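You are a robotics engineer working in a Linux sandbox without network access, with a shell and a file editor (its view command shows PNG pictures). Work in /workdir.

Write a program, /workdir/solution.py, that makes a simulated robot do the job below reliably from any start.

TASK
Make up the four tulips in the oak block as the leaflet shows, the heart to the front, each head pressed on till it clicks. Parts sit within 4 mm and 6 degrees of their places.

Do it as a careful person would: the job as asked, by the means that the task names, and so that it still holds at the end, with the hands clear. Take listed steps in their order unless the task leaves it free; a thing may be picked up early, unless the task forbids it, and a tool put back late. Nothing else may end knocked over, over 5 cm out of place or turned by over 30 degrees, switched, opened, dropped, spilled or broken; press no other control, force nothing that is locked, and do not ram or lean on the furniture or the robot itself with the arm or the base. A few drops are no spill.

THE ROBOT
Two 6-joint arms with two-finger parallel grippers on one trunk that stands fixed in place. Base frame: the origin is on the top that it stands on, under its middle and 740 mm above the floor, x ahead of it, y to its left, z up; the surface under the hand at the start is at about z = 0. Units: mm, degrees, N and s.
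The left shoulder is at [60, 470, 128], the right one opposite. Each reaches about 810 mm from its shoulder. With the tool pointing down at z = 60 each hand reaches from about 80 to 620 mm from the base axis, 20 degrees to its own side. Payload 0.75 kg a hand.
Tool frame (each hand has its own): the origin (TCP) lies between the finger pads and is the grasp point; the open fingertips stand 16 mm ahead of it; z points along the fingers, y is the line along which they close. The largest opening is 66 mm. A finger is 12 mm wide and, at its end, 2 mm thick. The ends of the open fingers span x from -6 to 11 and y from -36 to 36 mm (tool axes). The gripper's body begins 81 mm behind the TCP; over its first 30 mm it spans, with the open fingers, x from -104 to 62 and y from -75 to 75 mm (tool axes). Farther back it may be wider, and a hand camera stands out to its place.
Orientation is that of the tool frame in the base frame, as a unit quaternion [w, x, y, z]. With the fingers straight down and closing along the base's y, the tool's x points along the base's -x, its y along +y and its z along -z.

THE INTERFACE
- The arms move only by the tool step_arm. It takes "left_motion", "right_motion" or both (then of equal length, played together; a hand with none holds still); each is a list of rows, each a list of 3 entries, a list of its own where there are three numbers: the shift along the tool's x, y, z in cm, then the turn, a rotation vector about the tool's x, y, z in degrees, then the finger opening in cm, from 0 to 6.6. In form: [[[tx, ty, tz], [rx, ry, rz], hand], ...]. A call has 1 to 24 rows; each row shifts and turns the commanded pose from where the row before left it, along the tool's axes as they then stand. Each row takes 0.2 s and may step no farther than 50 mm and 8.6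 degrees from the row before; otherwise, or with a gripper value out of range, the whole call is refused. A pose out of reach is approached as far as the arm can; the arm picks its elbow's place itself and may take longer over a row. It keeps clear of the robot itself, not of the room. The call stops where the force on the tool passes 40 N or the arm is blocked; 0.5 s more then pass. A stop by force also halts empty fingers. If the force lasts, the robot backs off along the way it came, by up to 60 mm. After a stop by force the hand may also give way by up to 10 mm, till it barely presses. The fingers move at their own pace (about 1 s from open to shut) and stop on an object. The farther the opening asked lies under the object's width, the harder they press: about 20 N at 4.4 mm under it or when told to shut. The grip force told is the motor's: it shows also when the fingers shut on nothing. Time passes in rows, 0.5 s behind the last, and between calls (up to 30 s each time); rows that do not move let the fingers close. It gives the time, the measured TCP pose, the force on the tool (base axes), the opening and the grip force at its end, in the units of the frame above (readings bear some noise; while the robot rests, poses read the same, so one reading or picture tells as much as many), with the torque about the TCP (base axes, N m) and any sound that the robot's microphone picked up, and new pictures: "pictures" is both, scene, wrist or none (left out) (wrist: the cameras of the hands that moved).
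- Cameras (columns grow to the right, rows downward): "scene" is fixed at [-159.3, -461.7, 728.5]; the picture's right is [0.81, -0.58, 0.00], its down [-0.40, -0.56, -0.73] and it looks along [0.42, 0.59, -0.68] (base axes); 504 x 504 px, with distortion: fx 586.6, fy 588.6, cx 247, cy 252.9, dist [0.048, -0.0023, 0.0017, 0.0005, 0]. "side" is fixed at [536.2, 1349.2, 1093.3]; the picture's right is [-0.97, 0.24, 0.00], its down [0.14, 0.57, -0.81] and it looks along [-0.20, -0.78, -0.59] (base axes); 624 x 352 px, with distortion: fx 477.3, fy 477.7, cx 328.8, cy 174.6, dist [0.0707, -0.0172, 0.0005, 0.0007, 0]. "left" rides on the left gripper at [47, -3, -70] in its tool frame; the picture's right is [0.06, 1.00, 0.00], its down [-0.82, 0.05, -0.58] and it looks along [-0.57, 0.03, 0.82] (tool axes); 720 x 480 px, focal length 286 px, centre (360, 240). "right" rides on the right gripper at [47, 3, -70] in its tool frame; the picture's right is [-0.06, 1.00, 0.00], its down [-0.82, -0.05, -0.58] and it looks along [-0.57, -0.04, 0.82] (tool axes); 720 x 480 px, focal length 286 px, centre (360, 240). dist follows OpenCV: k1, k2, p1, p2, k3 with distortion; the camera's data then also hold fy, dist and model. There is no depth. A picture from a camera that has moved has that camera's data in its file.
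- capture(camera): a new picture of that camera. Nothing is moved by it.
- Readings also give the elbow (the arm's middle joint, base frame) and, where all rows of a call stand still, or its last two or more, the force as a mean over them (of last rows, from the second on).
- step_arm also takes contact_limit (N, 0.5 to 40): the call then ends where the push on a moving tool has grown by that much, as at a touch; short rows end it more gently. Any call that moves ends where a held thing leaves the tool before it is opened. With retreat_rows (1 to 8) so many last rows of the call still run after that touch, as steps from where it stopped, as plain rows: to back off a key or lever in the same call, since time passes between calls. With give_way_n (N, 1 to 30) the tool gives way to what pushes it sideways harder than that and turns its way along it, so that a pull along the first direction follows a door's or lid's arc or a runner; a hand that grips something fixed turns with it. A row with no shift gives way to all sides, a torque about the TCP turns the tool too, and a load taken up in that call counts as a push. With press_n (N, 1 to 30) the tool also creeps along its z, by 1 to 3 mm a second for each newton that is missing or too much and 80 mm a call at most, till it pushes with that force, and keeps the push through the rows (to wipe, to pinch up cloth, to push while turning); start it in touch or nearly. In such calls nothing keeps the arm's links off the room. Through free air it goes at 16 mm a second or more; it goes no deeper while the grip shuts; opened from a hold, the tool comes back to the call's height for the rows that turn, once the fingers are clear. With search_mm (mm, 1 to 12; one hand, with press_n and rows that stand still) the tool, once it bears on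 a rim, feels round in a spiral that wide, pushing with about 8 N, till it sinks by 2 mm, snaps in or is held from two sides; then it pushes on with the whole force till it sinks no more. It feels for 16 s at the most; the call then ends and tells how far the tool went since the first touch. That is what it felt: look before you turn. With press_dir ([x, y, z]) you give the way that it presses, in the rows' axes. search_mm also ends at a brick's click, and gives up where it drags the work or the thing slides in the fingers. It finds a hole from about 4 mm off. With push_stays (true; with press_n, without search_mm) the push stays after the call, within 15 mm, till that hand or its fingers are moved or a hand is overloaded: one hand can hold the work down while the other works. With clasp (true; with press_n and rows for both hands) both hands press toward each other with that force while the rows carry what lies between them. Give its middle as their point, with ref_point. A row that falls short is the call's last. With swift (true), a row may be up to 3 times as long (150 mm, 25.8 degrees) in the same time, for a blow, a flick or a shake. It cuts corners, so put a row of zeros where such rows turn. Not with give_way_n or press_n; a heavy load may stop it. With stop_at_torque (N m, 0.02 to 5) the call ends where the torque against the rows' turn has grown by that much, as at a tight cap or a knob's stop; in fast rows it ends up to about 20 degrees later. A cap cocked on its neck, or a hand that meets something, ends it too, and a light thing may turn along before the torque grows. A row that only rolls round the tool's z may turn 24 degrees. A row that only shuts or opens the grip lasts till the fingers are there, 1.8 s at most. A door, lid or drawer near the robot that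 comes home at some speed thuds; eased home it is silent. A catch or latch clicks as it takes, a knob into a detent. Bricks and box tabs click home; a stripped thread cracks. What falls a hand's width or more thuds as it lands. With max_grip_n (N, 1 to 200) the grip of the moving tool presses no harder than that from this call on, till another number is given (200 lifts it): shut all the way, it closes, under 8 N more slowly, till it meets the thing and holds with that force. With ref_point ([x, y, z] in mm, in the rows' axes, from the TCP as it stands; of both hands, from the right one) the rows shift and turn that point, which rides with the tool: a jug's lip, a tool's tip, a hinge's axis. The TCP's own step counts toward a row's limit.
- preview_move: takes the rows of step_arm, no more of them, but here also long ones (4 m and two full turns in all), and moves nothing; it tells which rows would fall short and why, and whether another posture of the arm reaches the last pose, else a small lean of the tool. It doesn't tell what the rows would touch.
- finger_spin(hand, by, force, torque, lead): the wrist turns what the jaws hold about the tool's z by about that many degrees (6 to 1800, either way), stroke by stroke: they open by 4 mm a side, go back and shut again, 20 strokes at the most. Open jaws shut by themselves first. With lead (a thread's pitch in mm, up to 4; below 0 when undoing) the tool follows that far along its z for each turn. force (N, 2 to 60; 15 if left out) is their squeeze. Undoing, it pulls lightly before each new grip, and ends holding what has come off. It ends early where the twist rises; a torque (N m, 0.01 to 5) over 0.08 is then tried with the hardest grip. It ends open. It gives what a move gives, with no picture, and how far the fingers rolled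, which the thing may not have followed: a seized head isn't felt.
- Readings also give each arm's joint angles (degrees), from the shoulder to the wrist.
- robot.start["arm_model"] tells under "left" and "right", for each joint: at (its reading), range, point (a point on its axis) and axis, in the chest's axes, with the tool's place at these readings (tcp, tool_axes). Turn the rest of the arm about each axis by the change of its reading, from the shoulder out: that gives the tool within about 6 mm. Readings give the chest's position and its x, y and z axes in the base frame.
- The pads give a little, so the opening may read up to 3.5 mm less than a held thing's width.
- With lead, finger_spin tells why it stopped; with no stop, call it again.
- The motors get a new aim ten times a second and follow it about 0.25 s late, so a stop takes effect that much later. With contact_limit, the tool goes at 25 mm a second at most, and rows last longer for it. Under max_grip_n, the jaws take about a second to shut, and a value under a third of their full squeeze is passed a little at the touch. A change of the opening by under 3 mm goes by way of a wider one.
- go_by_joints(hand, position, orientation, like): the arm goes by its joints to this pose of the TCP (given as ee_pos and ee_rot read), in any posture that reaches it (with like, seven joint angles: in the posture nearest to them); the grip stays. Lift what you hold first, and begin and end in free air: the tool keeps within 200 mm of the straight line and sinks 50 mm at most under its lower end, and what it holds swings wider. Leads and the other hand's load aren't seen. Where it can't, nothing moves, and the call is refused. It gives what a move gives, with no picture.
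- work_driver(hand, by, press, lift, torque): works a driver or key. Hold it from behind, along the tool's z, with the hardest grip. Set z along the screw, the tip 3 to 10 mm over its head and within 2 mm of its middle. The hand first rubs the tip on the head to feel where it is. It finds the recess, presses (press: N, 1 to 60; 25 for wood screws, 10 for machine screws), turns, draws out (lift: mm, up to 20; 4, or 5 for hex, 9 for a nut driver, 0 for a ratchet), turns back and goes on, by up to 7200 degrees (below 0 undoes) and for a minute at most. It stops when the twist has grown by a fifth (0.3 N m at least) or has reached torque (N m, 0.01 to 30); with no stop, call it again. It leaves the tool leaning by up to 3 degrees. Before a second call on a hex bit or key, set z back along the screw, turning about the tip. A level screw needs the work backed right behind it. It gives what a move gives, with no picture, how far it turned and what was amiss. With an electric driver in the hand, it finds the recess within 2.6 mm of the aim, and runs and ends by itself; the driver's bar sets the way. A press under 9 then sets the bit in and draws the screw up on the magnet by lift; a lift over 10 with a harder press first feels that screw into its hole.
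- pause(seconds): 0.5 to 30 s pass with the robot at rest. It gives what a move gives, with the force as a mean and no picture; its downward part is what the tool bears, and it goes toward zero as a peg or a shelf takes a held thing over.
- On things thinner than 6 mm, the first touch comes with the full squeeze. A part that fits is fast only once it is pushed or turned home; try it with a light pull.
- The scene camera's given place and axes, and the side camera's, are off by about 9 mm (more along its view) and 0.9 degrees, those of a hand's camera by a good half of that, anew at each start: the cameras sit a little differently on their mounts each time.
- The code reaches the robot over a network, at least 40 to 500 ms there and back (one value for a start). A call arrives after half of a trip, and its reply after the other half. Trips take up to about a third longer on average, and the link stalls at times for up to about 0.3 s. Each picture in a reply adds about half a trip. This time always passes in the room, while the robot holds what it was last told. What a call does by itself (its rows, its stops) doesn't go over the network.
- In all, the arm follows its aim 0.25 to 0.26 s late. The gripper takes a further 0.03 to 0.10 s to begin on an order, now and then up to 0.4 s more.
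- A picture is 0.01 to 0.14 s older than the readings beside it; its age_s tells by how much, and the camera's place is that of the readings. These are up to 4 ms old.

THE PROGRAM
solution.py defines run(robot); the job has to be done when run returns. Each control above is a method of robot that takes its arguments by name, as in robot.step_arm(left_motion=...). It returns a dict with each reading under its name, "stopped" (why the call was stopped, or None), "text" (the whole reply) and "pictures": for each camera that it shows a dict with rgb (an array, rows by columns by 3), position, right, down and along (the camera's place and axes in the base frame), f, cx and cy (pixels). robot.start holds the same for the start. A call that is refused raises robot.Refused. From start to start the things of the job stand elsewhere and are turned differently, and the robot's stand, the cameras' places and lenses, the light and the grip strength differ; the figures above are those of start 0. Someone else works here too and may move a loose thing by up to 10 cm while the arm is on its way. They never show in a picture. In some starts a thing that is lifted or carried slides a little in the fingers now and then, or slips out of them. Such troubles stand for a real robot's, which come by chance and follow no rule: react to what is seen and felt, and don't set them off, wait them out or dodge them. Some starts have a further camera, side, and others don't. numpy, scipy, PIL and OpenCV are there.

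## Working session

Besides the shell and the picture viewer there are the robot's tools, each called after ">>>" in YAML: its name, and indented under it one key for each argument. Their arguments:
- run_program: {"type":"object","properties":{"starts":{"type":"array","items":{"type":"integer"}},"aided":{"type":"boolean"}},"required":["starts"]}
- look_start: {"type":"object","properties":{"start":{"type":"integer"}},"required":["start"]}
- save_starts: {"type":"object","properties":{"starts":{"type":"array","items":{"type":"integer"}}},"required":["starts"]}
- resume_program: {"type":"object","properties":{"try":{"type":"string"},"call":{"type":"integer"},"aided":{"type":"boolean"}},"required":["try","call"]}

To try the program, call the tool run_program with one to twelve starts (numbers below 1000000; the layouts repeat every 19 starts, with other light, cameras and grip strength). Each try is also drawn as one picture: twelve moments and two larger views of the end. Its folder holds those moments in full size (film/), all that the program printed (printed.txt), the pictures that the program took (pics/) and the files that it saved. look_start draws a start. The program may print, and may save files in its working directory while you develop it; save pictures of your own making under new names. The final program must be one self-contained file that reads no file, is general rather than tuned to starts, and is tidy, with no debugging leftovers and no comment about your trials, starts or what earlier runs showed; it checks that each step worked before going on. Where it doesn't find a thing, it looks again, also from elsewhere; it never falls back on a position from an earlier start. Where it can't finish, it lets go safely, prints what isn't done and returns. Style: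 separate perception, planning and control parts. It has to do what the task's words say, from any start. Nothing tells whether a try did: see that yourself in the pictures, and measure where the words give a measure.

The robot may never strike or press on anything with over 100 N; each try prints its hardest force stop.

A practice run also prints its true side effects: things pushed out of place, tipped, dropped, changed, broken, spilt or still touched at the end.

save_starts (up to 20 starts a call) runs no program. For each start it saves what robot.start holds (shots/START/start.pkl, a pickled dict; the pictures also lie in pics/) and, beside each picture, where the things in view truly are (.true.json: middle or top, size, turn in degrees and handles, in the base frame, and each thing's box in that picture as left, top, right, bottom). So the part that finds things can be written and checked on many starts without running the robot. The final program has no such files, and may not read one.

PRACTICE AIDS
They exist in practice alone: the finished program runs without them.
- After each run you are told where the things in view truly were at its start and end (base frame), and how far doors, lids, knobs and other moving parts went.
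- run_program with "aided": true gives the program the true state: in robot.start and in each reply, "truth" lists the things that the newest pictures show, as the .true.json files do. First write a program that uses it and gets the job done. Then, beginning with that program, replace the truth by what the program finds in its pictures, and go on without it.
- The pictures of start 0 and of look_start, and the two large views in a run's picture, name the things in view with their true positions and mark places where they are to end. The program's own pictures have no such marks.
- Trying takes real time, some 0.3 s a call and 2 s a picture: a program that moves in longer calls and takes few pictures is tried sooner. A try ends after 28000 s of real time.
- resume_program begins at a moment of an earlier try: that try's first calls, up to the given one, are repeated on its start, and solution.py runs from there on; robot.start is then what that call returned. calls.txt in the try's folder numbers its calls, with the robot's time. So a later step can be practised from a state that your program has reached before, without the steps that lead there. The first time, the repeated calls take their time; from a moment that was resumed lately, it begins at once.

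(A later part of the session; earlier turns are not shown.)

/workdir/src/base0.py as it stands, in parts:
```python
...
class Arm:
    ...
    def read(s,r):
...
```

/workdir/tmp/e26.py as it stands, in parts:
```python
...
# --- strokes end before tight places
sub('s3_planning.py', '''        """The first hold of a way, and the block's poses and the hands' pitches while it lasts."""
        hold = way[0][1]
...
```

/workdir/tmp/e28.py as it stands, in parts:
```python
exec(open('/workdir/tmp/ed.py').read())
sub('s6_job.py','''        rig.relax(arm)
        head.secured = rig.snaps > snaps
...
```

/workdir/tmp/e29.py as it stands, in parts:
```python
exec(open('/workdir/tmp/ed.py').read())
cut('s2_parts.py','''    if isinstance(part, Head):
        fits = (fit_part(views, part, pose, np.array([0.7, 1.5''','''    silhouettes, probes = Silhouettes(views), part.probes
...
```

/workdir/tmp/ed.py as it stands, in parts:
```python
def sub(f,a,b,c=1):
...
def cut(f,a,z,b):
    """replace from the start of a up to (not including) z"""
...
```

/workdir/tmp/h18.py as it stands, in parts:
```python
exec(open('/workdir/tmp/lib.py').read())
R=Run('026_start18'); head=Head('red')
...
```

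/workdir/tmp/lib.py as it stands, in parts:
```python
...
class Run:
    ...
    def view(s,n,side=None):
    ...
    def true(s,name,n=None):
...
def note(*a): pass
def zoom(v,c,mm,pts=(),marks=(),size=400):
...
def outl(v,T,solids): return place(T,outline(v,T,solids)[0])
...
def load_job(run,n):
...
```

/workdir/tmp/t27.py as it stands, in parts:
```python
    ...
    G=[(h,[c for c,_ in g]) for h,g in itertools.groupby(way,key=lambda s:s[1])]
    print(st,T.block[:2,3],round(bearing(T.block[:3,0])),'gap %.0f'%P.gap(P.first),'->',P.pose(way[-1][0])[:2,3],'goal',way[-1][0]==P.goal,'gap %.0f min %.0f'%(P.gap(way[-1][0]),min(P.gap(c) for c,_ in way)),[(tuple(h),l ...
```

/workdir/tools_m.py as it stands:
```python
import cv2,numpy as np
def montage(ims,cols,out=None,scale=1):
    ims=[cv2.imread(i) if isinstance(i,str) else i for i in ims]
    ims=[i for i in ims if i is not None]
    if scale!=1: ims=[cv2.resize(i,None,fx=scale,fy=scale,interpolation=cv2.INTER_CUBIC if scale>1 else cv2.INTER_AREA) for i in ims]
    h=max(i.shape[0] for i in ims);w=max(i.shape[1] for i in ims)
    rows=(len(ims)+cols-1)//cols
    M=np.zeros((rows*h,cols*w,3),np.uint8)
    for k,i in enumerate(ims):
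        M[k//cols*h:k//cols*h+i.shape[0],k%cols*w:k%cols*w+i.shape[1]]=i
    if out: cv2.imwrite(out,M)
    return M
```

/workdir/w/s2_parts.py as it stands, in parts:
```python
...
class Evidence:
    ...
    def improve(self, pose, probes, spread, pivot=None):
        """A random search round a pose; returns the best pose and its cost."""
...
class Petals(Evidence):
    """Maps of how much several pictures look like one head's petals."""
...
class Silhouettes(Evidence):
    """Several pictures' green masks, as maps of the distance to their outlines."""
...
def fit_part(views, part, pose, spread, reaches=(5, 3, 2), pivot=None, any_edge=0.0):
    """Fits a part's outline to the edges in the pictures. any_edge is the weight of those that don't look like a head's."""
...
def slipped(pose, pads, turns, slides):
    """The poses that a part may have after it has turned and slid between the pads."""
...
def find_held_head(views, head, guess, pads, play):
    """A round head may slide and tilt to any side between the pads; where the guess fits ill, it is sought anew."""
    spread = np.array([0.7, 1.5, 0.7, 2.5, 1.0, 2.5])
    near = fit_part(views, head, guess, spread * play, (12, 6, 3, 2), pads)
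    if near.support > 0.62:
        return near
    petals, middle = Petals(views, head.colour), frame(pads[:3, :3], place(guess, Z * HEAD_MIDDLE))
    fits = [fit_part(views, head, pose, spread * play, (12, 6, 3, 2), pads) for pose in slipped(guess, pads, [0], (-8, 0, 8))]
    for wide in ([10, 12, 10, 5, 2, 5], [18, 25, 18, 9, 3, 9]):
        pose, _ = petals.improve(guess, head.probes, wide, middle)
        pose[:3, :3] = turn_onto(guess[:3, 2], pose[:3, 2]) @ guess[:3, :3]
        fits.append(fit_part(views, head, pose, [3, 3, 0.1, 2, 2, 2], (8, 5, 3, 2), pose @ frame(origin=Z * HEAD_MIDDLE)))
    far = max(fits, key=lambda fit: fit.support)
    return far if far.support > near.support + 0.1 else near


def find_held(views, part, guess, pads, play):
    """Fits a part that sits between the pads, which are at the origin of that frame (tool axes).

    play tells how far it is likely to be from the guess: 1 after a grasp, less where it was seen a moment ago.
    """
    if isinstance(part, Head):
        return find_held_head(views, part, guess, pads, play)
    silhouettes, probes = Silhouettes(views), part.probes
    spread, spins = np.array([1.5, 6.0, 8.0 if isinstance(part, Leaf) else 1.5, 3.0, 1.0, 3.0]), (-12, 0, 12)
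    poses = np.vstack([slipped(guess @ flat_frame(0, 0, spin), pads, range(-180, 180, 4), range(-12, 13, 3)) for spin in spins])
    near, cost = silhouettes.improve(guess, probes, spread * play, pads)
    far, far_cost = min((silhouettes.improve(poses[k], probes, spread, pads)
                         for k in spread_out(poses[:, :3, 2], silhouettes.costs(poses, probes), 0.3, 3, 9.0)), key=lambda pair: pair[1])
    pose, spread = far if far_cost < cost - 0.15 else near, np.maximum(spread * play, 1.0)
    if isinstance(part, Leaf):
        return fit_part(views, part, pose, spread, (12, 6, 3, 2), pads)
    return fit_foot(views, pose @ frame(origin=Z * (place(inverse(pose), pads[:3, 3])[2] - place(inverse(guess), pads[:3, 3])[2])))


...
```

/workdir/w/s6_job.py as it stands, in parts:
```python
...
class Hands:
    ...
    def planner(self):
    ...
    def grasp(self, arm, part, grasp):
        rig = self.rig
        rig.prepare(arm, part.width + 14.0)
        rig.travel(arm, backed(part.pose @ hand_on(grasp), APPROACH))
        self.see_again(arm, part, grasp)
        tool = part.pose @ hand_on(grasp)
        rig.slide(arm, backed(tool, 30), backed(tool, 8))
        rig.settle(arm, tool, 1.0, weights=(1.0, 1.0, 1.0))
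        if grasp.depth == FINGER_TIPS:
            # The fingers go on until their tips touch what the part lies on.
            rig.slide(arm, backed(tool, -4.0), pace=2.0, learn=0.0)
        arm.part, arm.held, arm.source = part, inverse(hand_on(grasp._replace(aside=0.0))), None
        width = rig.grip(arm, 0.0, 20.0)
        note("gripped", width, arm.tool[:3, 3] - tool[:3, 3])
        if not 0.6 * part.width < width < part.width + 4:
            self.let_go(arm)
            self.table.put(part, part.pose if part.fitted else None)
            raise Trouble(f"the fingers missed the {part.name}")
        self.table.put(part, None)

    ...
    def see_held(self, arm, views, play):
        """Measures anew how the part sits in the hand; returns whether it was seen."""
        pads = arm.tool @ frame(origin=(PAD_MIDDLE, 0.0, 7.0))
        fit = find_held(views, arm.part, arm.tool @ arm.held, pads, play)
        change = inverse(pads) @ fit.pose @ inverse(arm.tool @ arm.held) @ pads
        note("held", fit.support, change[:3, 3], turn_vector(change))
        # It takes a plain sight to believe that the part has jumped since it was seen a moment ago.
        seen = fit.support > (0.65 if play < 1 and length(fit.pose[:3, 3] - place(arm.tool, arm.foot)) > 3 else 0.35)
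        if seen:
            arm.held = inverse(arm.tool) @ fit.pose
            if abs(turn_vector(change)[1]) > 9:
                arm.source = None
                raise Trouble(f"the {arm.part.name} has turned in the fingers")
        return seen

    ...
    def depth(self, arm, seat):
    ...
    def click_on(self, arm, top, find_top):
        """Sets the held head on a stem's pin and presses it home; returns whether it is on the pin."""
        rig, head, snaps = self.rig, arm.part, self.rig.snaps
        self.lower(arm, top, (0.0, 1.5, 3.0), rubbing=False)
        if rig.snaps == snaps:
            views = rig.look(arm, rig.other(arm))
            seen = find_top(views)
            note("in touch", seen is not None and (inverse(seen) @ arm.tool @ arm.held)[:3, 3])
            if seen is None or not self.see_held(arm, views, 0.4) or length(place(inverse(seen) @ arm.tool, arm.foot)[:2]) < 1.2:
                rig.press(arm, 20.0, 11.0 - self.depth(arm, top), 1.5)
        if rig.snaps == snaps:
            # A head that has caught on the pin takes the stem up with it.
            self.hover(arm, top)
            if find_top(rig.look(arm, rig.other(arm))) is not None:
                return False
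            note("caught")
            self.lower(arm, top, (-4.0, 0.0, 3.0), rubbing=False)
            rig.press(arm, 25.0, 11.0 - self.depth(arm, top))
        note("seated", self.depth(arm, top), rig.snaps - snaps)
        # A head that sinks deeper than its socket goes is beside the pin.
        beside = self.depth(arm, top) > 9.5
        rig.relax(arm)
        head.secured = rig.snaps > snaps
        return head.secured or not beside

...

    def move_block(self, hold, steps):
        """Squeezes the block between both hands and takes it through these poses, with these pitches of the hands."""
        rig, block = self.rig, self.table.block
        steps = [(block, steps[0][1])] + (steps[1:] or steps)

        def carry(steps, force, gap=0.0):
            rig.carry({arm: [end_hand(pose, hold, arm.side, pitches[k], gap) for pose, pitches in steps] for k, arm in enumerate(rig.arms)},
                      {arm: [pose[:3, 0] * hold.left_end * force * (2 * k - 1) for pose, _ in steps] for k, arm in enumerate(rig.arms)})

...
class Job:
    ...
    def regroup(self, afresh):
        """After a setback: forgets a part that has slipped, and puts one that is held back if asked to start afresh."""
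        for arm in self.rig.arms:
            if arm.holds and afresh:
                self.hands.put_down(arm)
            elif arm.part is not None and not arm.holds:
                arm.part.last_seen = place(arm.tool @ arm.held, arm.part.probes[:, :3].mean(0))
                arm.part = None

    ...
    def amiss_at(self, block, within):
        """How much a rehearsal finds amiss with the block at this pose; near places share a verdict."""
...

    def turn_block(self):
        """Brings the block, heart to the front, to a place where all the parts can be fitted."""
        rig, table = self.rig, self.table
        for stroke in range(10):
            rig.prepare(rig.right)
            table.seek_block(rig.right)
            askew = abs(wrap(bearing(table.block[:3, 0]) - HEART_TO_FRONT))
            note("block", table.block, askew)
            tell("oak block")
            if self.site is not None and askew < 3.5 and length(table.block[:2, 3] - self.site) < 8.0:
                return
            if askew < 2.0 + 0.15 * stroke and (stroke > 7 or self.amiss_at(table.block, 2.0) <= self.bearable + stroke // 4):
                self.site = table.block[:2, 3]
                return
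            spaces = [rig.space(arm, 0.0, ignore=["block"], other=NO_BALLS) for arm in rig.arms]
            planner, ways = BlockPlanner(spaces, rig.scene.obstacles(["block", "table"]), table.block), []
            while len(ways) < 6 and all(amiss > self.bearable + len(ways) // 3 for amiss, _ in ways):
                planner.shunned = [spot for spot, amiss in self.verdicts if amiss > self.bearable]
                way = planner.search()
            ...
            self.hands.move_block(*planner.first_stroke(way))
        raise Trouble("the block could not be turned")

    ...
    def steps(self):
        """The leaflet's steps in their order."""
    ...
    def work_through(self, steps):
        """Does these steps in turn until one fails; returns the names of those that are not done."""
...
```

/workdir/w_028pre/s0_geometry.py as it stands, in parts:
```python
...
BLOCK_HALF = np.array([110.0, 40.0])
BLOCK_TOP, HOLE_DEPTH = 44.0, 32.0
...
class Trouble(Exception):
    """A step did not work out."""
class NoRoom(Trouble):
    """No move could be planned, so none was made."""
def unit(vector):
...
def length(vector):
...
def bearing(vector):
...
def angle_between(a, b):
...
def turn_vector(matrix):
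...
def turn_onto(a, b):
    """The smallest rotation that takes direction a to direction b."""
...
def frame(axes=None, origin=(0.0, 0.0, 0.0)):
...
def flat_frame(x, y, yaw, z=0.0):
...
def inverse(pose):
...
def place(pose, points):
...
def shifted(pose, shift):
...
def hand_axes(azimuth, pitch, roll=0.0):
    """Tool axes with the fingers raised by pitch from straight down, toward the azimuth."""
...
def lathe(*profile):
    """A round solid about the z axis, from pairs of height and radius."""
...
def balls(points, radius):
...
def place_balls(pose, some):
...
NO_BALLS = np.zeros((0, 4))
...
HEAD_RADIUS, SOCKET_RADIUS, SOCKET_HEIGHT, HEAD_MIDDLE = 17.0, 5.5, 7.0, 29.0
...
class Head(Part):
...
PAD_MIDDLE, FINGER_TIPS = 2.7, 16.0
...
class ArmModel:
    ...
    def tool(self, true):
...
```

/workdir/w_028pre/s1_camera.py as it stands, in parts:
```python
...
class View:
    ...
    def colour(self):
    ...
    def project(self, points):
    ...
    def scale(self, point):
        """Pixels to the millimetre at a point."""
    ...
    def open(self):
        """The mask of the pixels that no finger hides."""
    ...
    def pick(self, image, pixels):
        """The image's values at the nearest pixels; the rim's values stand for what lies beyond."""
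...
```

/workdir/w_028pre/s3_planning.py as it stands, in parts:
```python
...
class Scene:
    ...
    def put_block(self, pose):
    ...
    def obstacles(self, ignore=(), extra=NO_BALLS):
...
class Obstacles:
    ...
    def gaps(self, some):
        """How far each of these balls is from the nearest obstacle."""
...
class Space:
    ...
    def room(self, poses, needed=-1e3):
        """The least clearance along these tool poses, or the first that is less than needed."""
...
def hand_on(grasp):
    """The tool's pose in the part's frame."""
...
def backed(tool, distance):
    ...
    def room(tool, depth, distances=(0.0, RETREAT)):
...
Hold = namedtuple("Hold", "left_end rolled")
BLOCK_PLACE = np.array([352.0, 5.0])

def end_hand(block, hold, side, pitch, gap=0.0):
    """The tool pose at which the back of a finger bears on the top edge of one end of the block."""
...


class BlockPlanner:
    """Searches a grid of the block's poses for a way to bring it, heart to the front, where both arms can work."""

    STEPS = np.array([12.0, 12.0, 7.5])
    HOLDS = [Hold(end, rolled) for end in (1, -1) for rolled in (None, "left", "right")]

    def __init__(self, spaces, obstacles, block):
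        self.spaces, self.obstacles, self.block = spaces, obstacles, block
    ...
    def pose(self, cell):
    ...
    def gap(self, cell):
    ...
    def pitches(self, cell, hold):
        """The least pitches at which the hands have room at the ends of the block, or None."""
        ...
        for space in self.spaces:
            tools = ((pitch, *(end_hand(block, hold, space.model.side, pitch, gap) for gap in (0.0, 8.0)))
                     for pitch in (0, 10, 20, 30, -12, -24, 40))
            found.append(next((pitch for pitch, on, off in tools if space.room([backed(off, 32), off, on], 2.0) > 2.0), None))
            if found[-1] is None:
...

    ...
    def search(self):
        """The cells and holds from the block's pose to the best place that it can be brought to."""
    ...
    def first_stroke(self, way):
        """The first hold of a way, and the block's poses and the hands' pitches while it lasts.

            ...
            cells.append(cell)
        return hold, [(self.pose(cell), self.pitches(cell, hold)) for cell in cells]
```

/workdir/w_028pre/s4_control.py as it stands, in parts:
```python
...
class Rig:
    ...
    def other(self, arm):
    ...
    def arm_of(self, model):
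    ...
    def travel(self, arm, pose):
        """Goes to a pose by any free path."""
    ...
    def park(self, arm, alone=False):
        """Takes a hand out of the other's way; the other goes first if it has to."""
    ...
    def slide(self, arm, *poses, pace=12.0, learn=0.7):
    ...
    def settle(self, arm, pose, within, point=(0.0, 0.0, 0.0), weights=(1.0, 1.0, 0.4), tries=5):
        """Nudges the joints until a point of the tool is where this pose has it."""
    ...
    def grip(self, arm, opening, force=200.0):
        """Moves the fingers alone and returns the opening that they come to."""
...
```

View /workdir/tmp/h18.png

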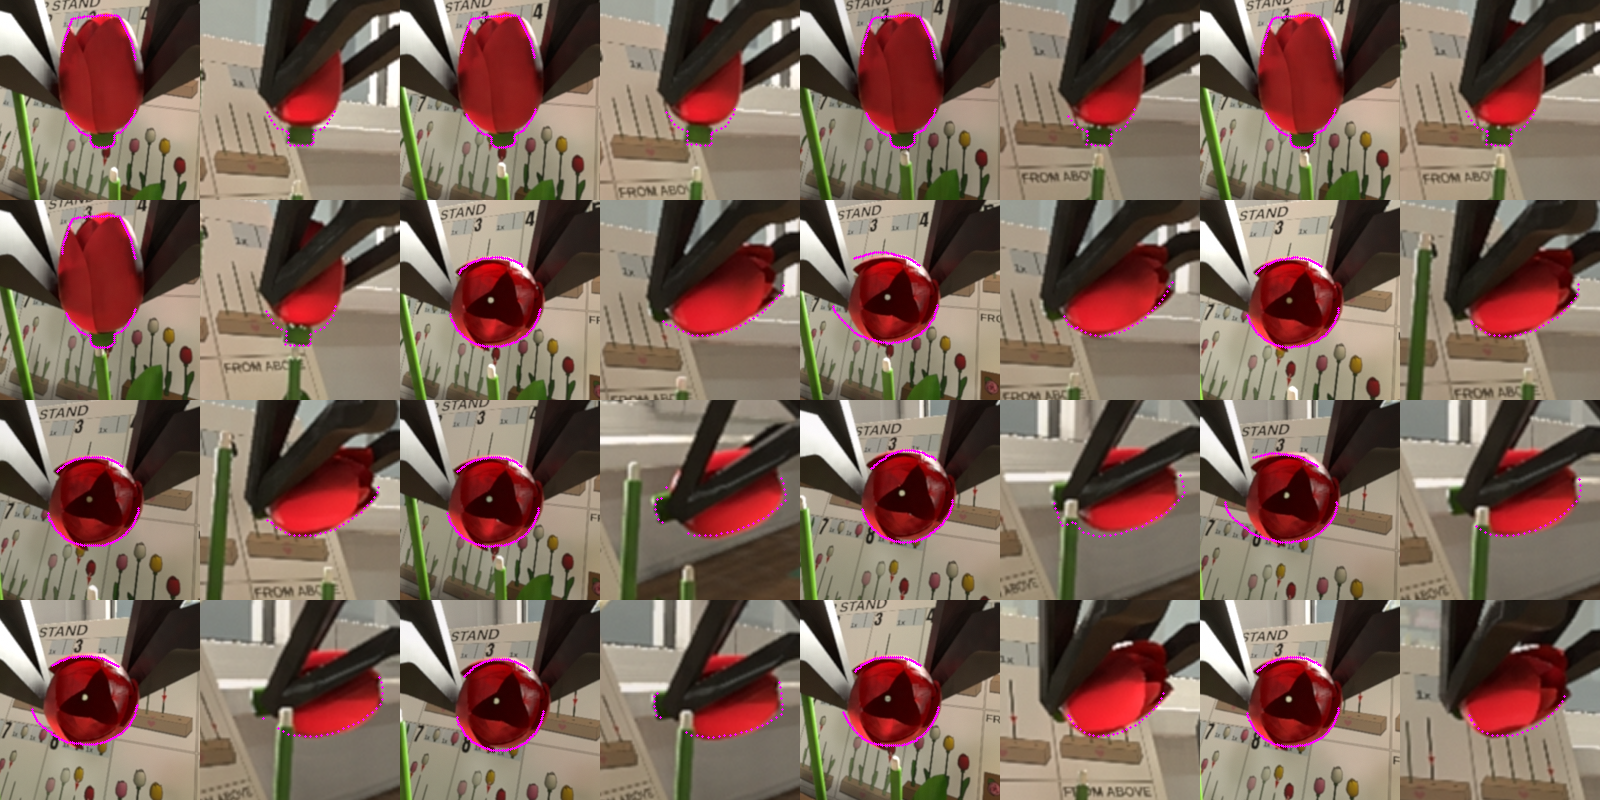

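```bash
cd /workdir; grep -n "self.part, self.held\|self.source\|self.part =" w/s4_control.py; cat > tmp/e30.py <<'EOF'
exec(open('/workdir/tmp/ed.py').read())
# a head that has shifted much is grasped anew; only a click counts
sub('s6_job.py','''            arm.held = inverse(arm.tool) @ fit.pose
            if abs(turn_vector(change)[1]) > 9:
                arm.source = None
''','''            before, arm.held = arm.held, inverse(arm.tool) @ fit.pose
            if isinstance(arm.part, Head):
                arm.firm = angle_between(before[:3, 2], arm.held[:3, 2]) < 15
            if abs(turn_vector(change)[1]) > 9 or not arm.firm:
                arm.source = None
''')
sub('s6_job.py','''        arm.part, arm.held, arm.source = part, inverse(hand_on(grasp._replace(aside=0.0))), None
''','''        arm.part, arm.held, arm.source, arm.firm = part, inverse(hand_on(grasp._replace(aside=0.0))), None, True
''')
sub('s6_job.py','''and puts one that is held back if asked to start afresh."""''','''and puts down one that sits askew in the hand, or any to start afresh."""''')
sub('s6_job.py','''            if arm.holds and afresh:''','''            if arm.holds and (afresh or not arm.firm):''')
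sub('s6_job.py','''        # A head that sinks deeper than its socket goes is beside the pin.
        beside = self.depth(arm, top) > 9.5
''','')
sub('s6_job.py','''        return head.secured or not beside''','''        return head.secured''')
sub('s6_job.py','''returns whether it is on the pin."""''','''returns whether it has clicked."""''')
# the shove
cut('s3_planning.py','def end_hand(','class BlockPlanner:','''def edge_hand(block, spot, azimuth, pitch, roll):
    """The tool pose that has the shut fingers at a spot beside the block, level with its top."""
    return frame(hand_axes(azimuth, pitch, roll), place(block, (*spot, BLOCK_TOP))) @ frame(origin=(-PAD_MIDDLE, 0.0, 2.0))


def end_hand(block, hold, side, pitch, gap=0.0):
    """The tool pose at which the back of a finger bears on the top edge of one end of the block."""
    end = hold.left_end if side == "left" else -hold.left_end
    return edge_hand(block, (end * (BLOCK_HALF[0] + 9.0 + gap), 0.0), bearing(block[:3, 0] * hold.left_end) - 90.0,
                     pitch, 180.0 if hold.rolled == side else 0.0)


def shoved(block, side, at, distance):
    """Where the block slides to when a spot on one of its long sides is pushed in by this distance."""
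    gyration = 62.0
    shift = -side * distance / (1.0 + (at / gyration) ** 2)
    return block @ flat_frame(0.0, shift, math.degrees(shift * at / gyration ** 2))


''')
sub('s3_planning.py','''    HOLDS = [Hold(end, rolled) for end in (1, -1) for rolled in (None, "left", "right")]
''','''    HOLDS = [Hold(end, rolled) for end in (1, -1) for rolled in (None, "left", "right")]
    PITCHES = 0, 10, 20, 30, -12, -24, 40
''')
sub('s3_planning.py','''            tools = ((pitch, *(end_hand(block, hold, space.model.side, pitch, gap) for gap in (0.0, 8.0)))
                     for pitch in (0, 10, 20, 30, -12, -24, 40))
''','''            tools = ((pitch, *(end_hand(block, hold, space.model.side, pitch, gap) for gap in (0.0, 8.0))) for pitch in self.PITCHES)
''')
sub('s3_planning.py','''        return hold, [(self.pose(cell), self.pitches(cell, hold)) for cell in cells]
''','''        return hold, [(self.pose(cell), self.pitches(cell, hold)) for cell in cells]

    def frees(self, block):
        """Whether the block could be turned from this pose."""
        try:
            return bool(BlockPlanner(self.spaces, self.obstacles, block).search())
        except NoRoom:
            return False

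    def shove(self):
        """A push on a long side after which the block can be turned: the arm, its first and last tool pose, and the block's pose."""
        least = min(8.0, self.least + 2.0)
        pushes = itertools.product((1, -1), (0, -45, 45, -85, 85), (30.0, 45.0, 60.0, 80.0))
        for side, at, distance in sorted(pushes, key=lambda push: push[2] + length(shoved(self.block, *push)[:2, 3] - BLOCK_PLACE) / 2):
            blocks = [shoved(self.block, side, at, distance * share) for share in (0.25, 0.5, 0.75, 1.0)]
            if min(self.obstacles.gaps(place_balls(block, self.rim)).min() for block in blocks) < least:
                continue
            spots = [(at, side * (BLOCK_HALF[1] + 9.0 + gap)) for gap in (8.0, -distance / 2, -distance)]
            hands = ((space, [edge_hand(self.block, spot, bearing(self.block[:3, 0] * way), pitch, roll) for spot in spots])
                     for pitch, space, way, roll in itertools.product(self.PITCHES, self.spaces, (1, -1), (0.0, 180.0)))
            for space, tools in hands:
                if space.room([backed(tools[0], 32), *tools, backed(tools[-1], 32)], 4.0) > 4.0:
                    if self.frees(blocks[2]) and self.frees(blocks[3]):
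                        return space.model, tools[0], tools[-1], blocks[3]
                    break
        raise NoRoom("there is no room to turn the block")
''')
sub('s6_job.py','''    def move_block(self, hold, steps):''','''    def shove_block(self, model, beside, pushed, block):
        """Pushes the block to about this pose with the back of a finger."""
        rig, arm = self.rig, self.rig.arm_of(model)
        rig.park(rig.other(arm))
        rig.grip(arm, 0.0, 10.0)
        rig.travel(arm, backed(beside, 32))
        rig.slide(arm, beside, pace=8.0)
        rig.settle(arm, beside, 1.5, weights=(1.0, 1.0, 1.0), tries=2)
        try:
            rig.slide(arm, pushed, pace=4.0, learn=0.0)
            self.table.put_block(block)
        finally:
            off = shifted(arm.tool, unit(beside[:3, 3] - pushed[:3, 3]) * 8.0)
            rig.slide(arm, off, backed(off, 32), pace=9.0, learn=0.3)

    def move_block(self, hold, steps):''')
cut('s6_job.py','''            planner, ways = BlockPlanner(''','''        raise Trouble("the block could not be turned")''','''            planner = BlockPlanner(spaces, rig.scene.obstacles(["block", "table"]), table.block)
            try:
                way = self.choose_way(planner)
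            except NoRoom:
                self.hands.shove_block(*planner.shove())
            else:
                self.hands.move_block(*planner.first_stroke(way))
''')
sub('s6_job.py','''    def turn_block(self):''','''    def choose_way(self, planner):
        """The way for the block to that place, of a few, at which a rehearsal finds the least amiss."""
        ways = []
        while len(ways) < 6 and all(amiss > self.bearable + len(ways) // 3 for amiss, _ in ways):
            planner.shunned = [spot for spot, amiss in self.verdicts if amiss > self.bearable]
            way = planner.search()
            ways.append((self.amiss_at(planner.pose(way[-1][0]), 8.0), way))
        self.bearable, way = min(ways, key=lambda pair: pair[0])
        note("stroke", self.bearable, len(way), planner.pose(way[-1][0]))
        return way

    def turn_block(self):''')
EOF
python3 tmp/e30.py; grep -n "^class Arm\b\|^class Arm:" -A22 w/s4_control.py; cat build.sh
cat > tmp/b58.py <<'EOF'
exec(open('/workdir/tmp/lib.py').read())
job=load_job('020_start20',72); rig=job.rig; table=job.table
for x,y,yaw in ((374,70,-174),(385,60,-174),(400,30,-178),(378,-40,-174)):
    table.put_block(flat_frame(x,y,yaw))
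    spaces=[rig.space(arm,0.0,ignore=["block"],other=NO_BALLS) for arm in rig.arms]
    p=BlockPlanner(spaces,rig.scene.obstacles(["block","table"]),table.block); t=time.time()
    print((x,y,yaw),'gap %.0f'%p.gap(p.first),'free',p.frees(table.block),flush=True)
    try: m,a,b,B=p.shove(); print('  ',m.side,a[:3,3],b[:3,3],a[:3,2],B[:2,3],bearing(B[:3,0]),time.time()-t,flush=True)
    except NoRoom as e: print('  ',e,time.time()-t,flush=True)
EOF
timeout 120 python3 tmp/b58.py
```

```text
26:        self.part, self.held, self.source = None, None, None
7:class Arm:
8-    """One arm: where it is, what it was last told, and what it carries."""
9-
10-    # How far the command must lead a joint to move it against friction, and its N m per degree.
11-    FRICTION = np.array([0.12, 0.85, 0.35, 0.04, 0.1, 0.0])
12-    STIFFNESS = np.array([2.5, 4.8, 5.3, 1.1, 1.25, 0.5])
13-    # How far a joint gives way to gravity, in degrees for a N m.
14-    DROOP = np.array([0.0, -0.28, 0.0, 0.7, 0.4, 0.0])
15-    # The controller passes over very small steps unless a little roll comes with them.
16-    WIGGLE = np.array([0.0, 0.0, 0.0, 0.0, 0.0, 0.8])
17-
18-    def __init__(self, side, start):
19-        self.side = side
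20-        self.model = ArmModel(side, start)
21-        self.read = self.model.start_joints
22-        self.aim = self.read.copy()
23-        self.opening = self.width = WIDE_OPEN
24-        self.squeeze = 200.0
25-        self.sag, self.trend = np.array([0.0, -1.3, 0.0, 0.0, 0.0, 0.0]), np.zeros(6)
26-        self.part, self.held, self.source = None, None, None
27-        self.force = np.zeros(3)
28-
29-    @property
#!/bin/sh
# usage: build.sh [experiment file]
cd /workdir/w; cat s[0-9]*.py $1 dev.py > ../solution.py; python3 -m py_compile ../solution.py
(374, 70, -174) gap 18 free False
   left [320.6 121.7  42. ] [324.58  83.91  42.  ] [-0. -0. -1.] [376.05  50.46] -160.82070159436682 2.8593990802764893
(385, 60, -174) gap 7 free False
   left [433.41   7.77  41.56] [429.44  45.57  41.56] [ 0.17  0.02 -0.98] [382.95  79.54] -160.82070159436682 9.550512075424194
(400, 30, -178) gap -7 free False
   there is no room to turn the block 4.193157911300659
(378, -40, -174) gap 3 free False
   right [426.03 -92.27  42.  ] [420.49 -39.56  42.  ] [-0. -0. -1.] [374.92 -10.69] -154.2310523915502 3.7753663063049316
```

```bash
cd /workdir; cat > tmp/hfp.py <<'EOF'
exec(open('/workdir/tmp/lib.py').read())
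for run in sys.argv[1:]:
    R=Run(run); cks=[(n[0],n[2]) for n in R.notes if n[1]=='CHECKPOINT']
    out=[]
    for (a,_),(b,name) in zip(cks,cks[1:]):
        if not name.endswith(' head'): continue
        head=Head(name.split()[1])
        grips=[n[0] for n in R.notes if n[1]=='gripped' and a<=n[0]<=b]
        for nt in [n for n in R.notes if n[1]=='off' and a<=n[0]<=b]:
            n=nt[0]; n=max(k for k in range(n-2,n+1) if len([s for s in R.log[k]['pictures'] if s in R.models])==2)
            vs=[R.view(n,s) for s in('left','right')]; vs.sort(key=lambda v:v.opening)
            g=frame(nt[4][:3,:3],place(nt[4],nt[2])); pads=vs[0].tool@frame(origin=(PAD_MIDDLE,0,7))
            near=fit_part(vs,head,g,[0.7,1.5,0.7,2.5,1,2.5],(12,6,3,2),pads)
            if near.support>0.62: continue
            f=find_held(vs,head,g,pads,1.0)
            out.append('%s %d %.2f>%.2f %.0fdeg %.1fmm'%(head.colour[0],n,near.support,f.support,angle_between(f.pose[:3,2],near.pose[:3,2]),length(f.pose[:3,3]-near.pose[:3,3])) if f.support!=near.support else '%s%.2f'%(head.colour[0],near.support))
    print(run,' | '.join(out),flush=True)
EOF
(timeout 100 python3 tmp/hfp.py 027_start48 027_start52 027_start41 > tmp/o1.txt 2>&1 &) ; timeout 100 python3 tmp/hfp.py 026_start17 026_start18 027_start54; sleep 2; cat tmp/o1.txt
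```

```text
026_start17 p0.62 | p0.60 | w 749 0.38>0.58 11deg 0.8mm | w 754 0.45>0.57 15deg 13.6mm | w0.48 | r 799 0.47>0.79 19deg 3.9mm | r 802 0.59>0.78 17deg 7.1mm | r0.60 | r 810 0.46>0.73 27deg 13.8mm | r 814 0.46>0.79 27deg 8.6mm | r 817 0.48>0.75 26deg 13.1mm | r 822 0.50>0.76 26deg 12.8mm
026_start18 p0.57 | p0.58 | p0.56 | p0.58 | w 1304 0.52>0.68 12deg 0.9mm | w 1308 0.54>0.72 2deg 12.8mm | w 1312 0.51>0.69 5deg 13.6mm | r 1414 0.33>0.92 76deg 43.0mm | r 1424 0.53>0.97 73deg 48.4mm | r 1428 0.38>0.87 68deg 46.6mm | r 1439 0.44>0.91 67deg 45.4mm | r 1442 0.39>0.93 80deg 53.0mm | r 1446 0.38>0.95 77deg 46.2mm | r 1450 0.43>0.65 68deg 43.2mm | r 1455 0.37>0.93 76deg 48.7mm | r 1460 0.37>0.93 78deg 49.8mm | r 1466 0.35>0.91 77deg 51.6mm | r 1480 0.36>0.63 67deg 47.4mm | r 1487 0.42>0.68 60deg 40.6mm
027_start54 
027_start48 p0.62 | w0.56 | w0.57 | w0.61 | w0.57 | w0.56 | w0.56 | w0.47 | w0.53
027_start52 w0.59 | w0.62 | w0.55
027_start41 w0.53
```

```bash
cd /workdir; python3 - <<'EOF'
exec(open('/workdir/tmp/ed.py').read())
sub('s4_control.py','''        self.part, self.held, self.source = None, None, None
''','''        self.part, self.held, self.source, self.firm = None, None, None, True
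''')
EOF
cat > tmp/hw.py <<'EOF'
exec(open('/workdir/tmp/lib.py').read())
ims=[]
for run,col,ns in (('026_start17','white',(749,754)),('026_start18','white',(1304,1308,1312)),('026_start17','red',(799,810,822))):
    R=Run(run); head=Head(col)
    for n in ns:
        nt=[x for x in R.notes if x[1]=='off' and n<=x[0]<=n+2][0]
        vs=[R.view(n,s) for s in('left','right')]; vs.sort(key=lambda v:v.opening)
        g=frame(nt[4][:3,:3],place(nt[4],nt[2])); pads=vs[0].tool@frame(origin=(PAD_MIDDLE,0,7))
        near=fit_part(vs,head,g,[0.7,1.5,0.7,2.5,1,2.5],(12,6,3,2),pads); f=find_held(vs,head,g,pads,1.0); t=R.true(col+' tulip head',n)['centre']
        print(run,n,'lean %.0f'%nt[3],place(near.pose,Z*HEAD_MIDDLE)-t,place(f.pose,Z*HEAD_MIDDLE)-t)
        for v in vs:
            im=zoom(v,place(f.pose,Z*20),45,[outl(v,f.pose,head.solids)],size=300); q=v.project(place(f.pose,Z*20)); k=150/(45*v.scale(place(f.pose,Z*20)))
            for u in v.project(outl(v,near.pose,head.solids)): cv2.circle(im,tuple(np.round(150-(u-q)*k).astype(int)),1,(255,200,0),-1)
            ims.append(im)
montage(ims,6,'/workdir/tmp/h18.png')
EOF
python3 tmp/hw.py
cat > tmp/x58.py <<'EOF'
def experiment(robot):
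    job = Job(robot)
    print('undone', job.work_through(job.steps()[:2]))
EOF
sed -n 1,30p w/dev.py
```

```text
026_start17 749 lean 4 [3.39 1.01 0.04] [ 2.36 -3.91 -0.85]
026_start17 754 lean 1 [ 1.85 -1.89  0.07] [5.02 1.94 4.29]
026_start18 1304 lean 5 [4.65 9.34 7.46] [1.11 4.42 5.71]
026_start18 1308 lean 2 [3.82 9.22 7.57] [-0.42 -0.11  1.22]
026_start18 1312 lean 1 [4.56 9.3  7.57] [0.17 0.51 1.5 ]
026_start17 799 lean 2 [8.97 0.74 2.77] [ 1.46 -1.65  1.23]
026_start17 810 lean 1 [-1.62  1.43  2.92] [ 0.75 -1.11  0.77]
026_start17 822 lean 2 [ 1.17 -1.44  0.4 ] [ 0.72 -1.    0.79]


import os, pickle, time, traceback
np.set_printoptions(precision=2, suppress=True, linewidth=170)
LOG = []
class Spy:
    def __init__(s, robot):
        s.robot, s.start, s.Refused, s.n = robot, robot.start, robot.Refused, 0
        s.keep(robot.start, 'start', {})
    def keep(s, r, name, kw):
        d = dict(r); d['pictures'] = {k: {a: b for a, b in p.items() if a != 'rgb'} for k, p in r.get('pictures', {}).items()}
        d.update(n=s.n, call=name, kw={k: v for k, v in kw.items() if not k.endswith('motion')}, wall=time.time(), cpu=time.process_time())
        for p in r.get('pictures', {}).values(): p['n'] = s.n
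        LOG.append(d); Spy.last = r
        for t in r.get('truth') or []: TRUTH.setdefault(t['name'], []).append((s.n, t))
    def __getattr__(s, name):
        def call(**kw):
            if os.path.exists('/workdir/STOP') or os.path.exists('STOP') or time.time() - LOG[0]['wall'] > 20000: raise RuntimeError('stopped by hand')
            r = getattr(s.robot, name)(**kw); s.n += 1; s.keep(r, name, kw); return r
        return call
TRUTH = {}
NOTES = []
def _short(v):
    if isinstance(v, np.ndarray) and v.shape == (4, 4): return 'T%s z%s x%s' % (v[:3, 3].round(1), v[:3, 2].round(2), v[:3, 0].round(2))
    if isinstance(v, float): return '%.2f' % v
    if isinstance(v, (list, tuple)): return '[' + ', '.join(map(_short, v)) + ']'
    return str(v)
def note(*a):
    n = LOG[-1]['n'] if LOG else -1
    NOTES.append((n,) + tuple(tuple(x) if hasattr(x, '_fields') else x for x in a))
```

View /workdir/tmp/h18.png

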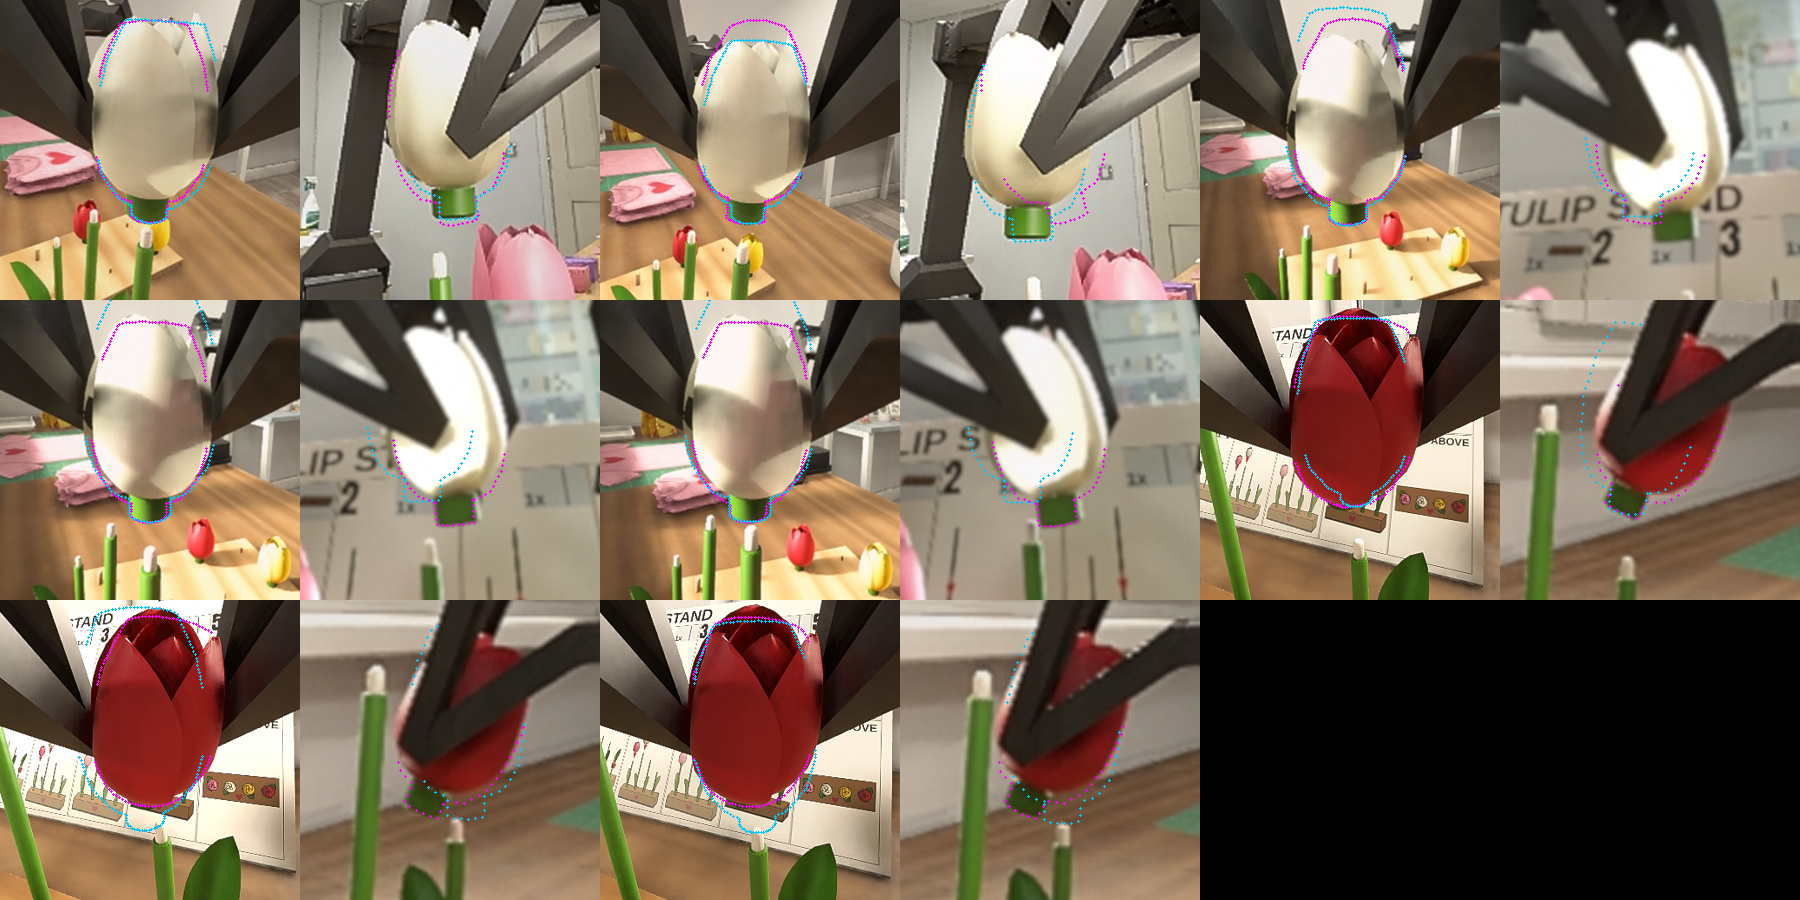

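```bash
cd /workdir; python3 - <<'EOF'
exec(open('/workdir/tmp/ed.py').read())
cut('s2_parts.py','''    petals, middle = Petals(views, head.colour), frame(pads''','''def find_held(views''','''    petals, middle = Petals(views, head.colour), frame(pads[:3, :3], place(guess, Z * HEAD_MIDDLE))
    neck = balls([Z * 3.0] * 2, SOCKET_RADIUS - 1.5)
    poses = [petals.improve(guess, head.probes, wide, middle)[0] for wide in ([10, 12, 10, 5, 2, 5], [18, 25, 18, 9, 3, 9])]
    poses.append(Silhouettes(views).improve(guess, neck, [2, 6, 2, 6, 2, 6], middle)[0])
    fits = [fit_part(views, head, pose, spread * play, (12, 6, 3, 2), pads) for pose in slipped(guess, pads, [0], (-8, 0, 8))]
    for pose in poses:
        pose[:3, :3] = turn_onto(guess[:3, 2], pose[:3, 2]) @ guess[:3, :3]
        fits.append(fit_part(views, head, pose, [3, 3, 0.1, 2, 2, 2], (8, 5, 3, 2), pose @ frame(origin=Z * HEAD_MIDDLE)))

    def merit(fit):
        ring = place(fit.pose, lathe((2.5, 3.0)))
        return fit.support + 0.4 * np.mean([view.pick(green, view.project(ring)) for view, green in zip(views, petals.greens)])

    far = max(fits, key=merit)
    return far if merit(far) > merit(near) + 0.1 else near


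''')
EOF
python3 tmp/hw.py; (timeout 100 python3 tmp/hfp.py 027_start48 027_start52 027_start41 > tmp/o1.txt 2>&1 &) ; timeout 100 python3 tmp/hfp.py 026_start17 026_start18; sleep 2; cat tmp/o1.txt; sh build.sh /workdir/tmp/x58.py
```

```text
026_start17 749 lean 4 [3.39 1.01 0.04] [ 2.36 -3.91 -0.85]
026_start17 754 lean 1 [ 1.85 -1.89  0.07] [ 1.85 -1.89  0.07]
026_start18 1304 lean 5 [4.65 9.34 7.46] [0.19 0.04 0.39]
026_start18 1308 lean 2 [3.82 9.22 7.57] [-0.42 -0.11  1.22]
026_start18 1312 lean 1 [4.56 9.3  7.57] [0.17 0.51 1.5 ]
026_start17 799 lean 2 [8.97 0.74 2.77] [ 1.46 -1.65  1.23]
026_start17 810 lean 1 [-1.62  1.43  2.92] [ 0.75 -1.11  0.77]
026_start17 822 lean 2 [ 1.17 -1.44  0.4 ] [ 0.72 -1.    0.79]
026_start17 p0.62 | p0.60 | w 749 0.38>0.58 11deg 0.8mm | w0.45 | w0.48 | r 799 0.47>0.79 19deg 3.9mm | r 802 0.59>0.78 17deg 7.1mm | r 806 0.60>0.69 24deg 12.1mm | r 810 0.46>0.73 27deg 13.8mm | r 814 0.46>0.79 27deg 8.6mm | r 817 0.48>0.75 26deg 13.1mm | r 822 0.50>0.76 26deg 12.8mm
026_start18 p0.57 | p0.58 | p0.56 | p0.58 | w 1304 0.52>0.65 1deg 12.9mm | w 1308 0.54>0.72 2deg 12.8mm | w 1312 0.51>0.69 5deg 13.6mm | r 1414 0.33>0.92 76deg 43.0mm | r 1424 0.53>0.97 73deg 48.4mm | r 1428 0.38>0.87 68deg 46.6mm | r 1439 0.44>0.91 67deg 45.4mm | r 1442 0.39>0.93 80deg 53.0mm | r 1446 0.38>0.95 77deg 46.2mm | r 1450 0.43>0.65 68deg 43.2mm | r 1455 0.37>0.93 76deg 48.7mm | r 1460 0.37>0.93 78deg 49.8mm | r 1466 0.35>0.90 76deg 50.3mm | r 1480 0.36>0.63 67deg 47.4mm | r 1487 0.42>0.68 60deg 40.6mm
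027_start48 p0.62 | w0.56 | w0.57 | w0.61 | w0.57 | w0.56 | w0.56 | w0.47 | w0.53
027_start52 w0.59 | w0.62 | w0.55
027_start41 w0.53
```

```bash
cd /workdir; grep -n "^def grasps_for" -A26 w/s3_planning.py; grep -n "^def hand_on" -A6 w/s3_planning.py; grep -n "^BULB\|^HEAD_MIDDLE\|HEAD_RADIUS.*=" w/s0_geometry.py; grep -n "def laying" -A26 w/s3_planning.py
```

```text
324:def grasps_for(part, spin_wanted=0.0):
325-    """Grasps with which a part may be put on its seat."""
326-    spins = np.arange(-180.0, 180.0, 7.5)
327-    if isinstance(part, Stem):
328-        ways = list(itertools.product((52, 56, 61), (8, 11, 13))) + list(itertools.product((56, 61, 66), [FINGER_TIPS]))
329-        return [Grasp(h, p, s, d, abs(h - 34) / 12 + abs(p - 56) / 6 + abs(d - 8) / 5 + 6.0 * (d == FINGER_TIPS))
330-                for h, (p, d), s in itertools.product(range(20, 39, 2), ways, spins)]
331-    if isinstance(part, Head):
332-        return [Grasp(h, p, s, d, abs(h - 29) / 5 + abs(p - 42) / 12 + abs(d - 2) / 5)
333-                for h, p, s, d in itertools.product((26, 29, 32), (15, 25, 35, 42, 50, 60, 70, 80), spins, (2, 6, 10))]
334-    return [Grasp(h, p, s, d, abs(h - 9) / 4 + abs(p - 58) / 14 + abs(d - 9) / 4 + abs(wrap(s - spin_wanted)) / 120 + off_flats(s) / 25)
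335-            for h, p, s, d in itertools.product((7, 9, 11), (20, 30, 38, 45, 51, 58, 66, 73, 80), spins, (9, 12))]
336-
337-
338-def loose_grasps_for(part):
339-    """Grasps of any kind, with which a part can at least be taken out of a tight place."""
340-    if isinstance(part, Stem):
341-        heights, depths = np.arange(15.0, part.shoulder - 10.0, 15.0), (11, FINGER_TIPS)
342-    else:
343-        heights, depths = ((23, 29, 35), (4, 9, 13)) if isinstance(part, Head) else ((3, 6, 9, 12), (10, 13))
344-    middle, wedging = np.mean(heights), 7.0 + 0.15 * part.width
345-    return [Grasp(h, p, s, d, abs(h / middle - 1.0) * 2 + d / 5 + abs(a) / 3, a)
346-            for h, p, s, d, a in itertools.product(heights, range(0, 181, 15), np.arange(-180.0, 180.0, 11.25), depths,
347-                                                   (0.0, 5.0, -5.0, wedging, -wedging))]
348-
349-
350-def backed(tool, distance):
314:def hand_on(grasp):
315-    """The tool's pose in the part's frame."""
316-    return frame(hand_axes(grasp.spin, grasp.pitch), Z * grasp.height) @ frame(origin=(-PAD_MIDDLE, grasp.aside, -grasp.depth))
317-
318-
319-def off_flats(angle):
320-    """How far a hand that heads at this angle from a leaf is from closing on two flats of its collar."""
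199:HEAD_RADIUS, SOCKET_RADIUS, SOCKET_HEIGHT, HEAD_MIDDLE = 17.0, 5.5, 7.0, 29.0
201:BULB = np.array([(6, 6), (8, 11), (14, 15), (23, HEAD_RADIUS), (34, HEAD_RADIUS), (46, 14.5), (56, 10)], float)
500:    def laying(self, model, part, held):
501-        """The tool pose that has a held part low over a clear place on the table, crosswise to the robot if it can be."""
502-        space, things = self.space(model, part.width + 10.0), self.scene.obstacles(["table"])
503-        spots = box_corners(range(170, 431, 20), range(-200, 201, 20), [15.0])
504-        costs = length(spots - (260.0, -60.0 * model.mirror, 15.0)) / 6 - np.minimum(things.gaps(balls(spots, 0.0)), 90.0)
505-        options = []
506-        for k, azimuth, pitch in itertools.product(spread_out(spots, costs, 40.0, 10, 1e3), range(-180, 180, 20), range(-45, 61, 15)):
507-            tool = frame(hand_axes(azimuth, pitch))
508-            bulk, hand = place_balls(tool @ held, part.bulk), place_balls(tool, space.hand.balls)
509-            lift = max((bulk[:, 3] - bulk[:, 2]).max(), (hand[:, 3] - hand[:, 2]).max() + 2.5)
510-            shift = np.r_[spots[k, :2] - bulk[:, :2].mean(0), lift]
511-            gap = things.gaps(bulk + np.r_[shift, 0.0]).min()
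512-            if gap > 8.0:
513-                cost = bulk[:, 2].mean() + lift + (costs[k] - min(gap, 50.0)) / 4 + abs(pitch) / 15 + 25.0 * abs((tool @ held)[0, 2])
514-                options.append((cost + self.whim(), shifted(tool, shift)))
515-        for _, tool in sorted(options, key=lambda option: option[0]):
516-            if space.room([tool, backed(tool, RETREAT), shifted(tool, Z * 45)], 1.0) > 1.0:
517-                return tool
518-        raise NoRoom(f"there is no room to put the {part.name} down")
519-
520-    def fitting(self, model, part, held, seat):
521-        """The best way onto a seat that the other hand can watch, and some poses to watch it from."""
522-        watcher, seen = next(other for other in self.models if other is not model), self.scene.obstacles(["block"])
523-        for way in sorted(ways_onto(self.space(model, part.width + 10.0), seat, held), key=lambda way: way.cost + self.whim())[:12]:
524-            high, low = shifted(way.tool, Z * 2 * HOVER), shifted(way.tool, -Z * way.depth)
525-            swept = [arm_balls(model, model.reach(pose, model.SPARE), part.width + 10.0, place_balls(held, part.bulk))
526-                     for pose in (high, way.tool, between(way.tool, low, 0.5), low)]
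```

>>> run_program:
  starts: [58]
  aided: true

```text
start 58: the program ran to its end; ended at 527 s after 158 calls; force stops 0; side effects: none; picture: runs/029_start58/film.png
truly, at the start (base frame, mm): oak block middle [325.0, 7.0, 22.0], turned -174.0 degrees; short stem middle [349.0, 240.0, 21.0], turned -62.0 degrees; tulip leaf middle [323.0, -168.0, 51.0], turned -93.0 degrees; longest stem middle [311.0, 310.0, 21.0], turned -62.0 degrees; tulip leaf middle [320.0, -233.0, 51.0], turned -93.0 degrees; long stem middle [293.0, 345.0, 21.0], turned -62.0 degrees; tulip leaf middle [389.0, -171.0, 51.0], turned -93.0 degrees; shortest stem middle [330.0, 275.0, 21.0], turned -62.0 degrees; tulip leaf middle [378.0, -249.0, 14.0], turned -42.0 degrees; pink tulip head middle [175.0, -224.0, 39.0], turned 87.0 degrees; white tulip head middle [244.0, -162.0, 39.0], turned 87.0 degrees; yellow tulip head middle [178.0, -159.0, 39.0], turned 87.0 degrees; red tulip head middle [246.0, -216.0, 39.0], turned 102.0 degrees; peg board middle [275.0, -197.0, 13.0], turned -93.0 degrees; leaflet middle [602.0, 117.0, 133.0], turned -97.0 degrees; stem rest middle [318.0, 292.0, 12.0], turned -62.0 degrees
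truly, at the end (base frame, mm): oak block middle [339.0, 14.0, 22.0], turned -92.0 degrees; short stem middle [349.0, 240.0, 21.0], turned -62.0 degrees; tulip leaf middle [323.0, -168.0, 51.0], turned -93.0 degrees; longest stem middle [311.0, 310.0, 21.0], turned -62.0 degrees; tulip leaf middle [320.0, -233.0, 51.0], turned -93.0 degrees; long stem middle [293.0, 345.0, 21.0], turned -62.0 degrees; tulip leaf middle [389.0, -171.0, 51.0], turned -93.0 degrees; shortest stem middle [330.0, 275.0, 21.0], turned -62.0 degrees; tulip leaf middle [378.0, -249.0, 14.0], turned -42.0 degrees; pink tulip head middle [175.0, -224.0, 39.0], turned 87.0 degrees; white tulip head middle [244.0, -162.0, 39.0], turned 87.0 degrees; yellow tulip head middle [178.0, -159.0, 39.0], turned 87.0 degrees; red tulip head middle [246.0, -216.0, 39.0], turned 102.0 degrees; stem rest middle [318.0, 292.0, 12.0], turned -62.0 degrees; peg board middle [275.0, -197.0, 13.0], turned -93.0 degrees; frosted drawer middle [276.0, 715.0, 17.0], turned -90.0 degrees
Done at 271 s: looking over the table
Setback at 343 s with turning the block: the block has been moved
Done at 527 s: turning the block
undone []
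```

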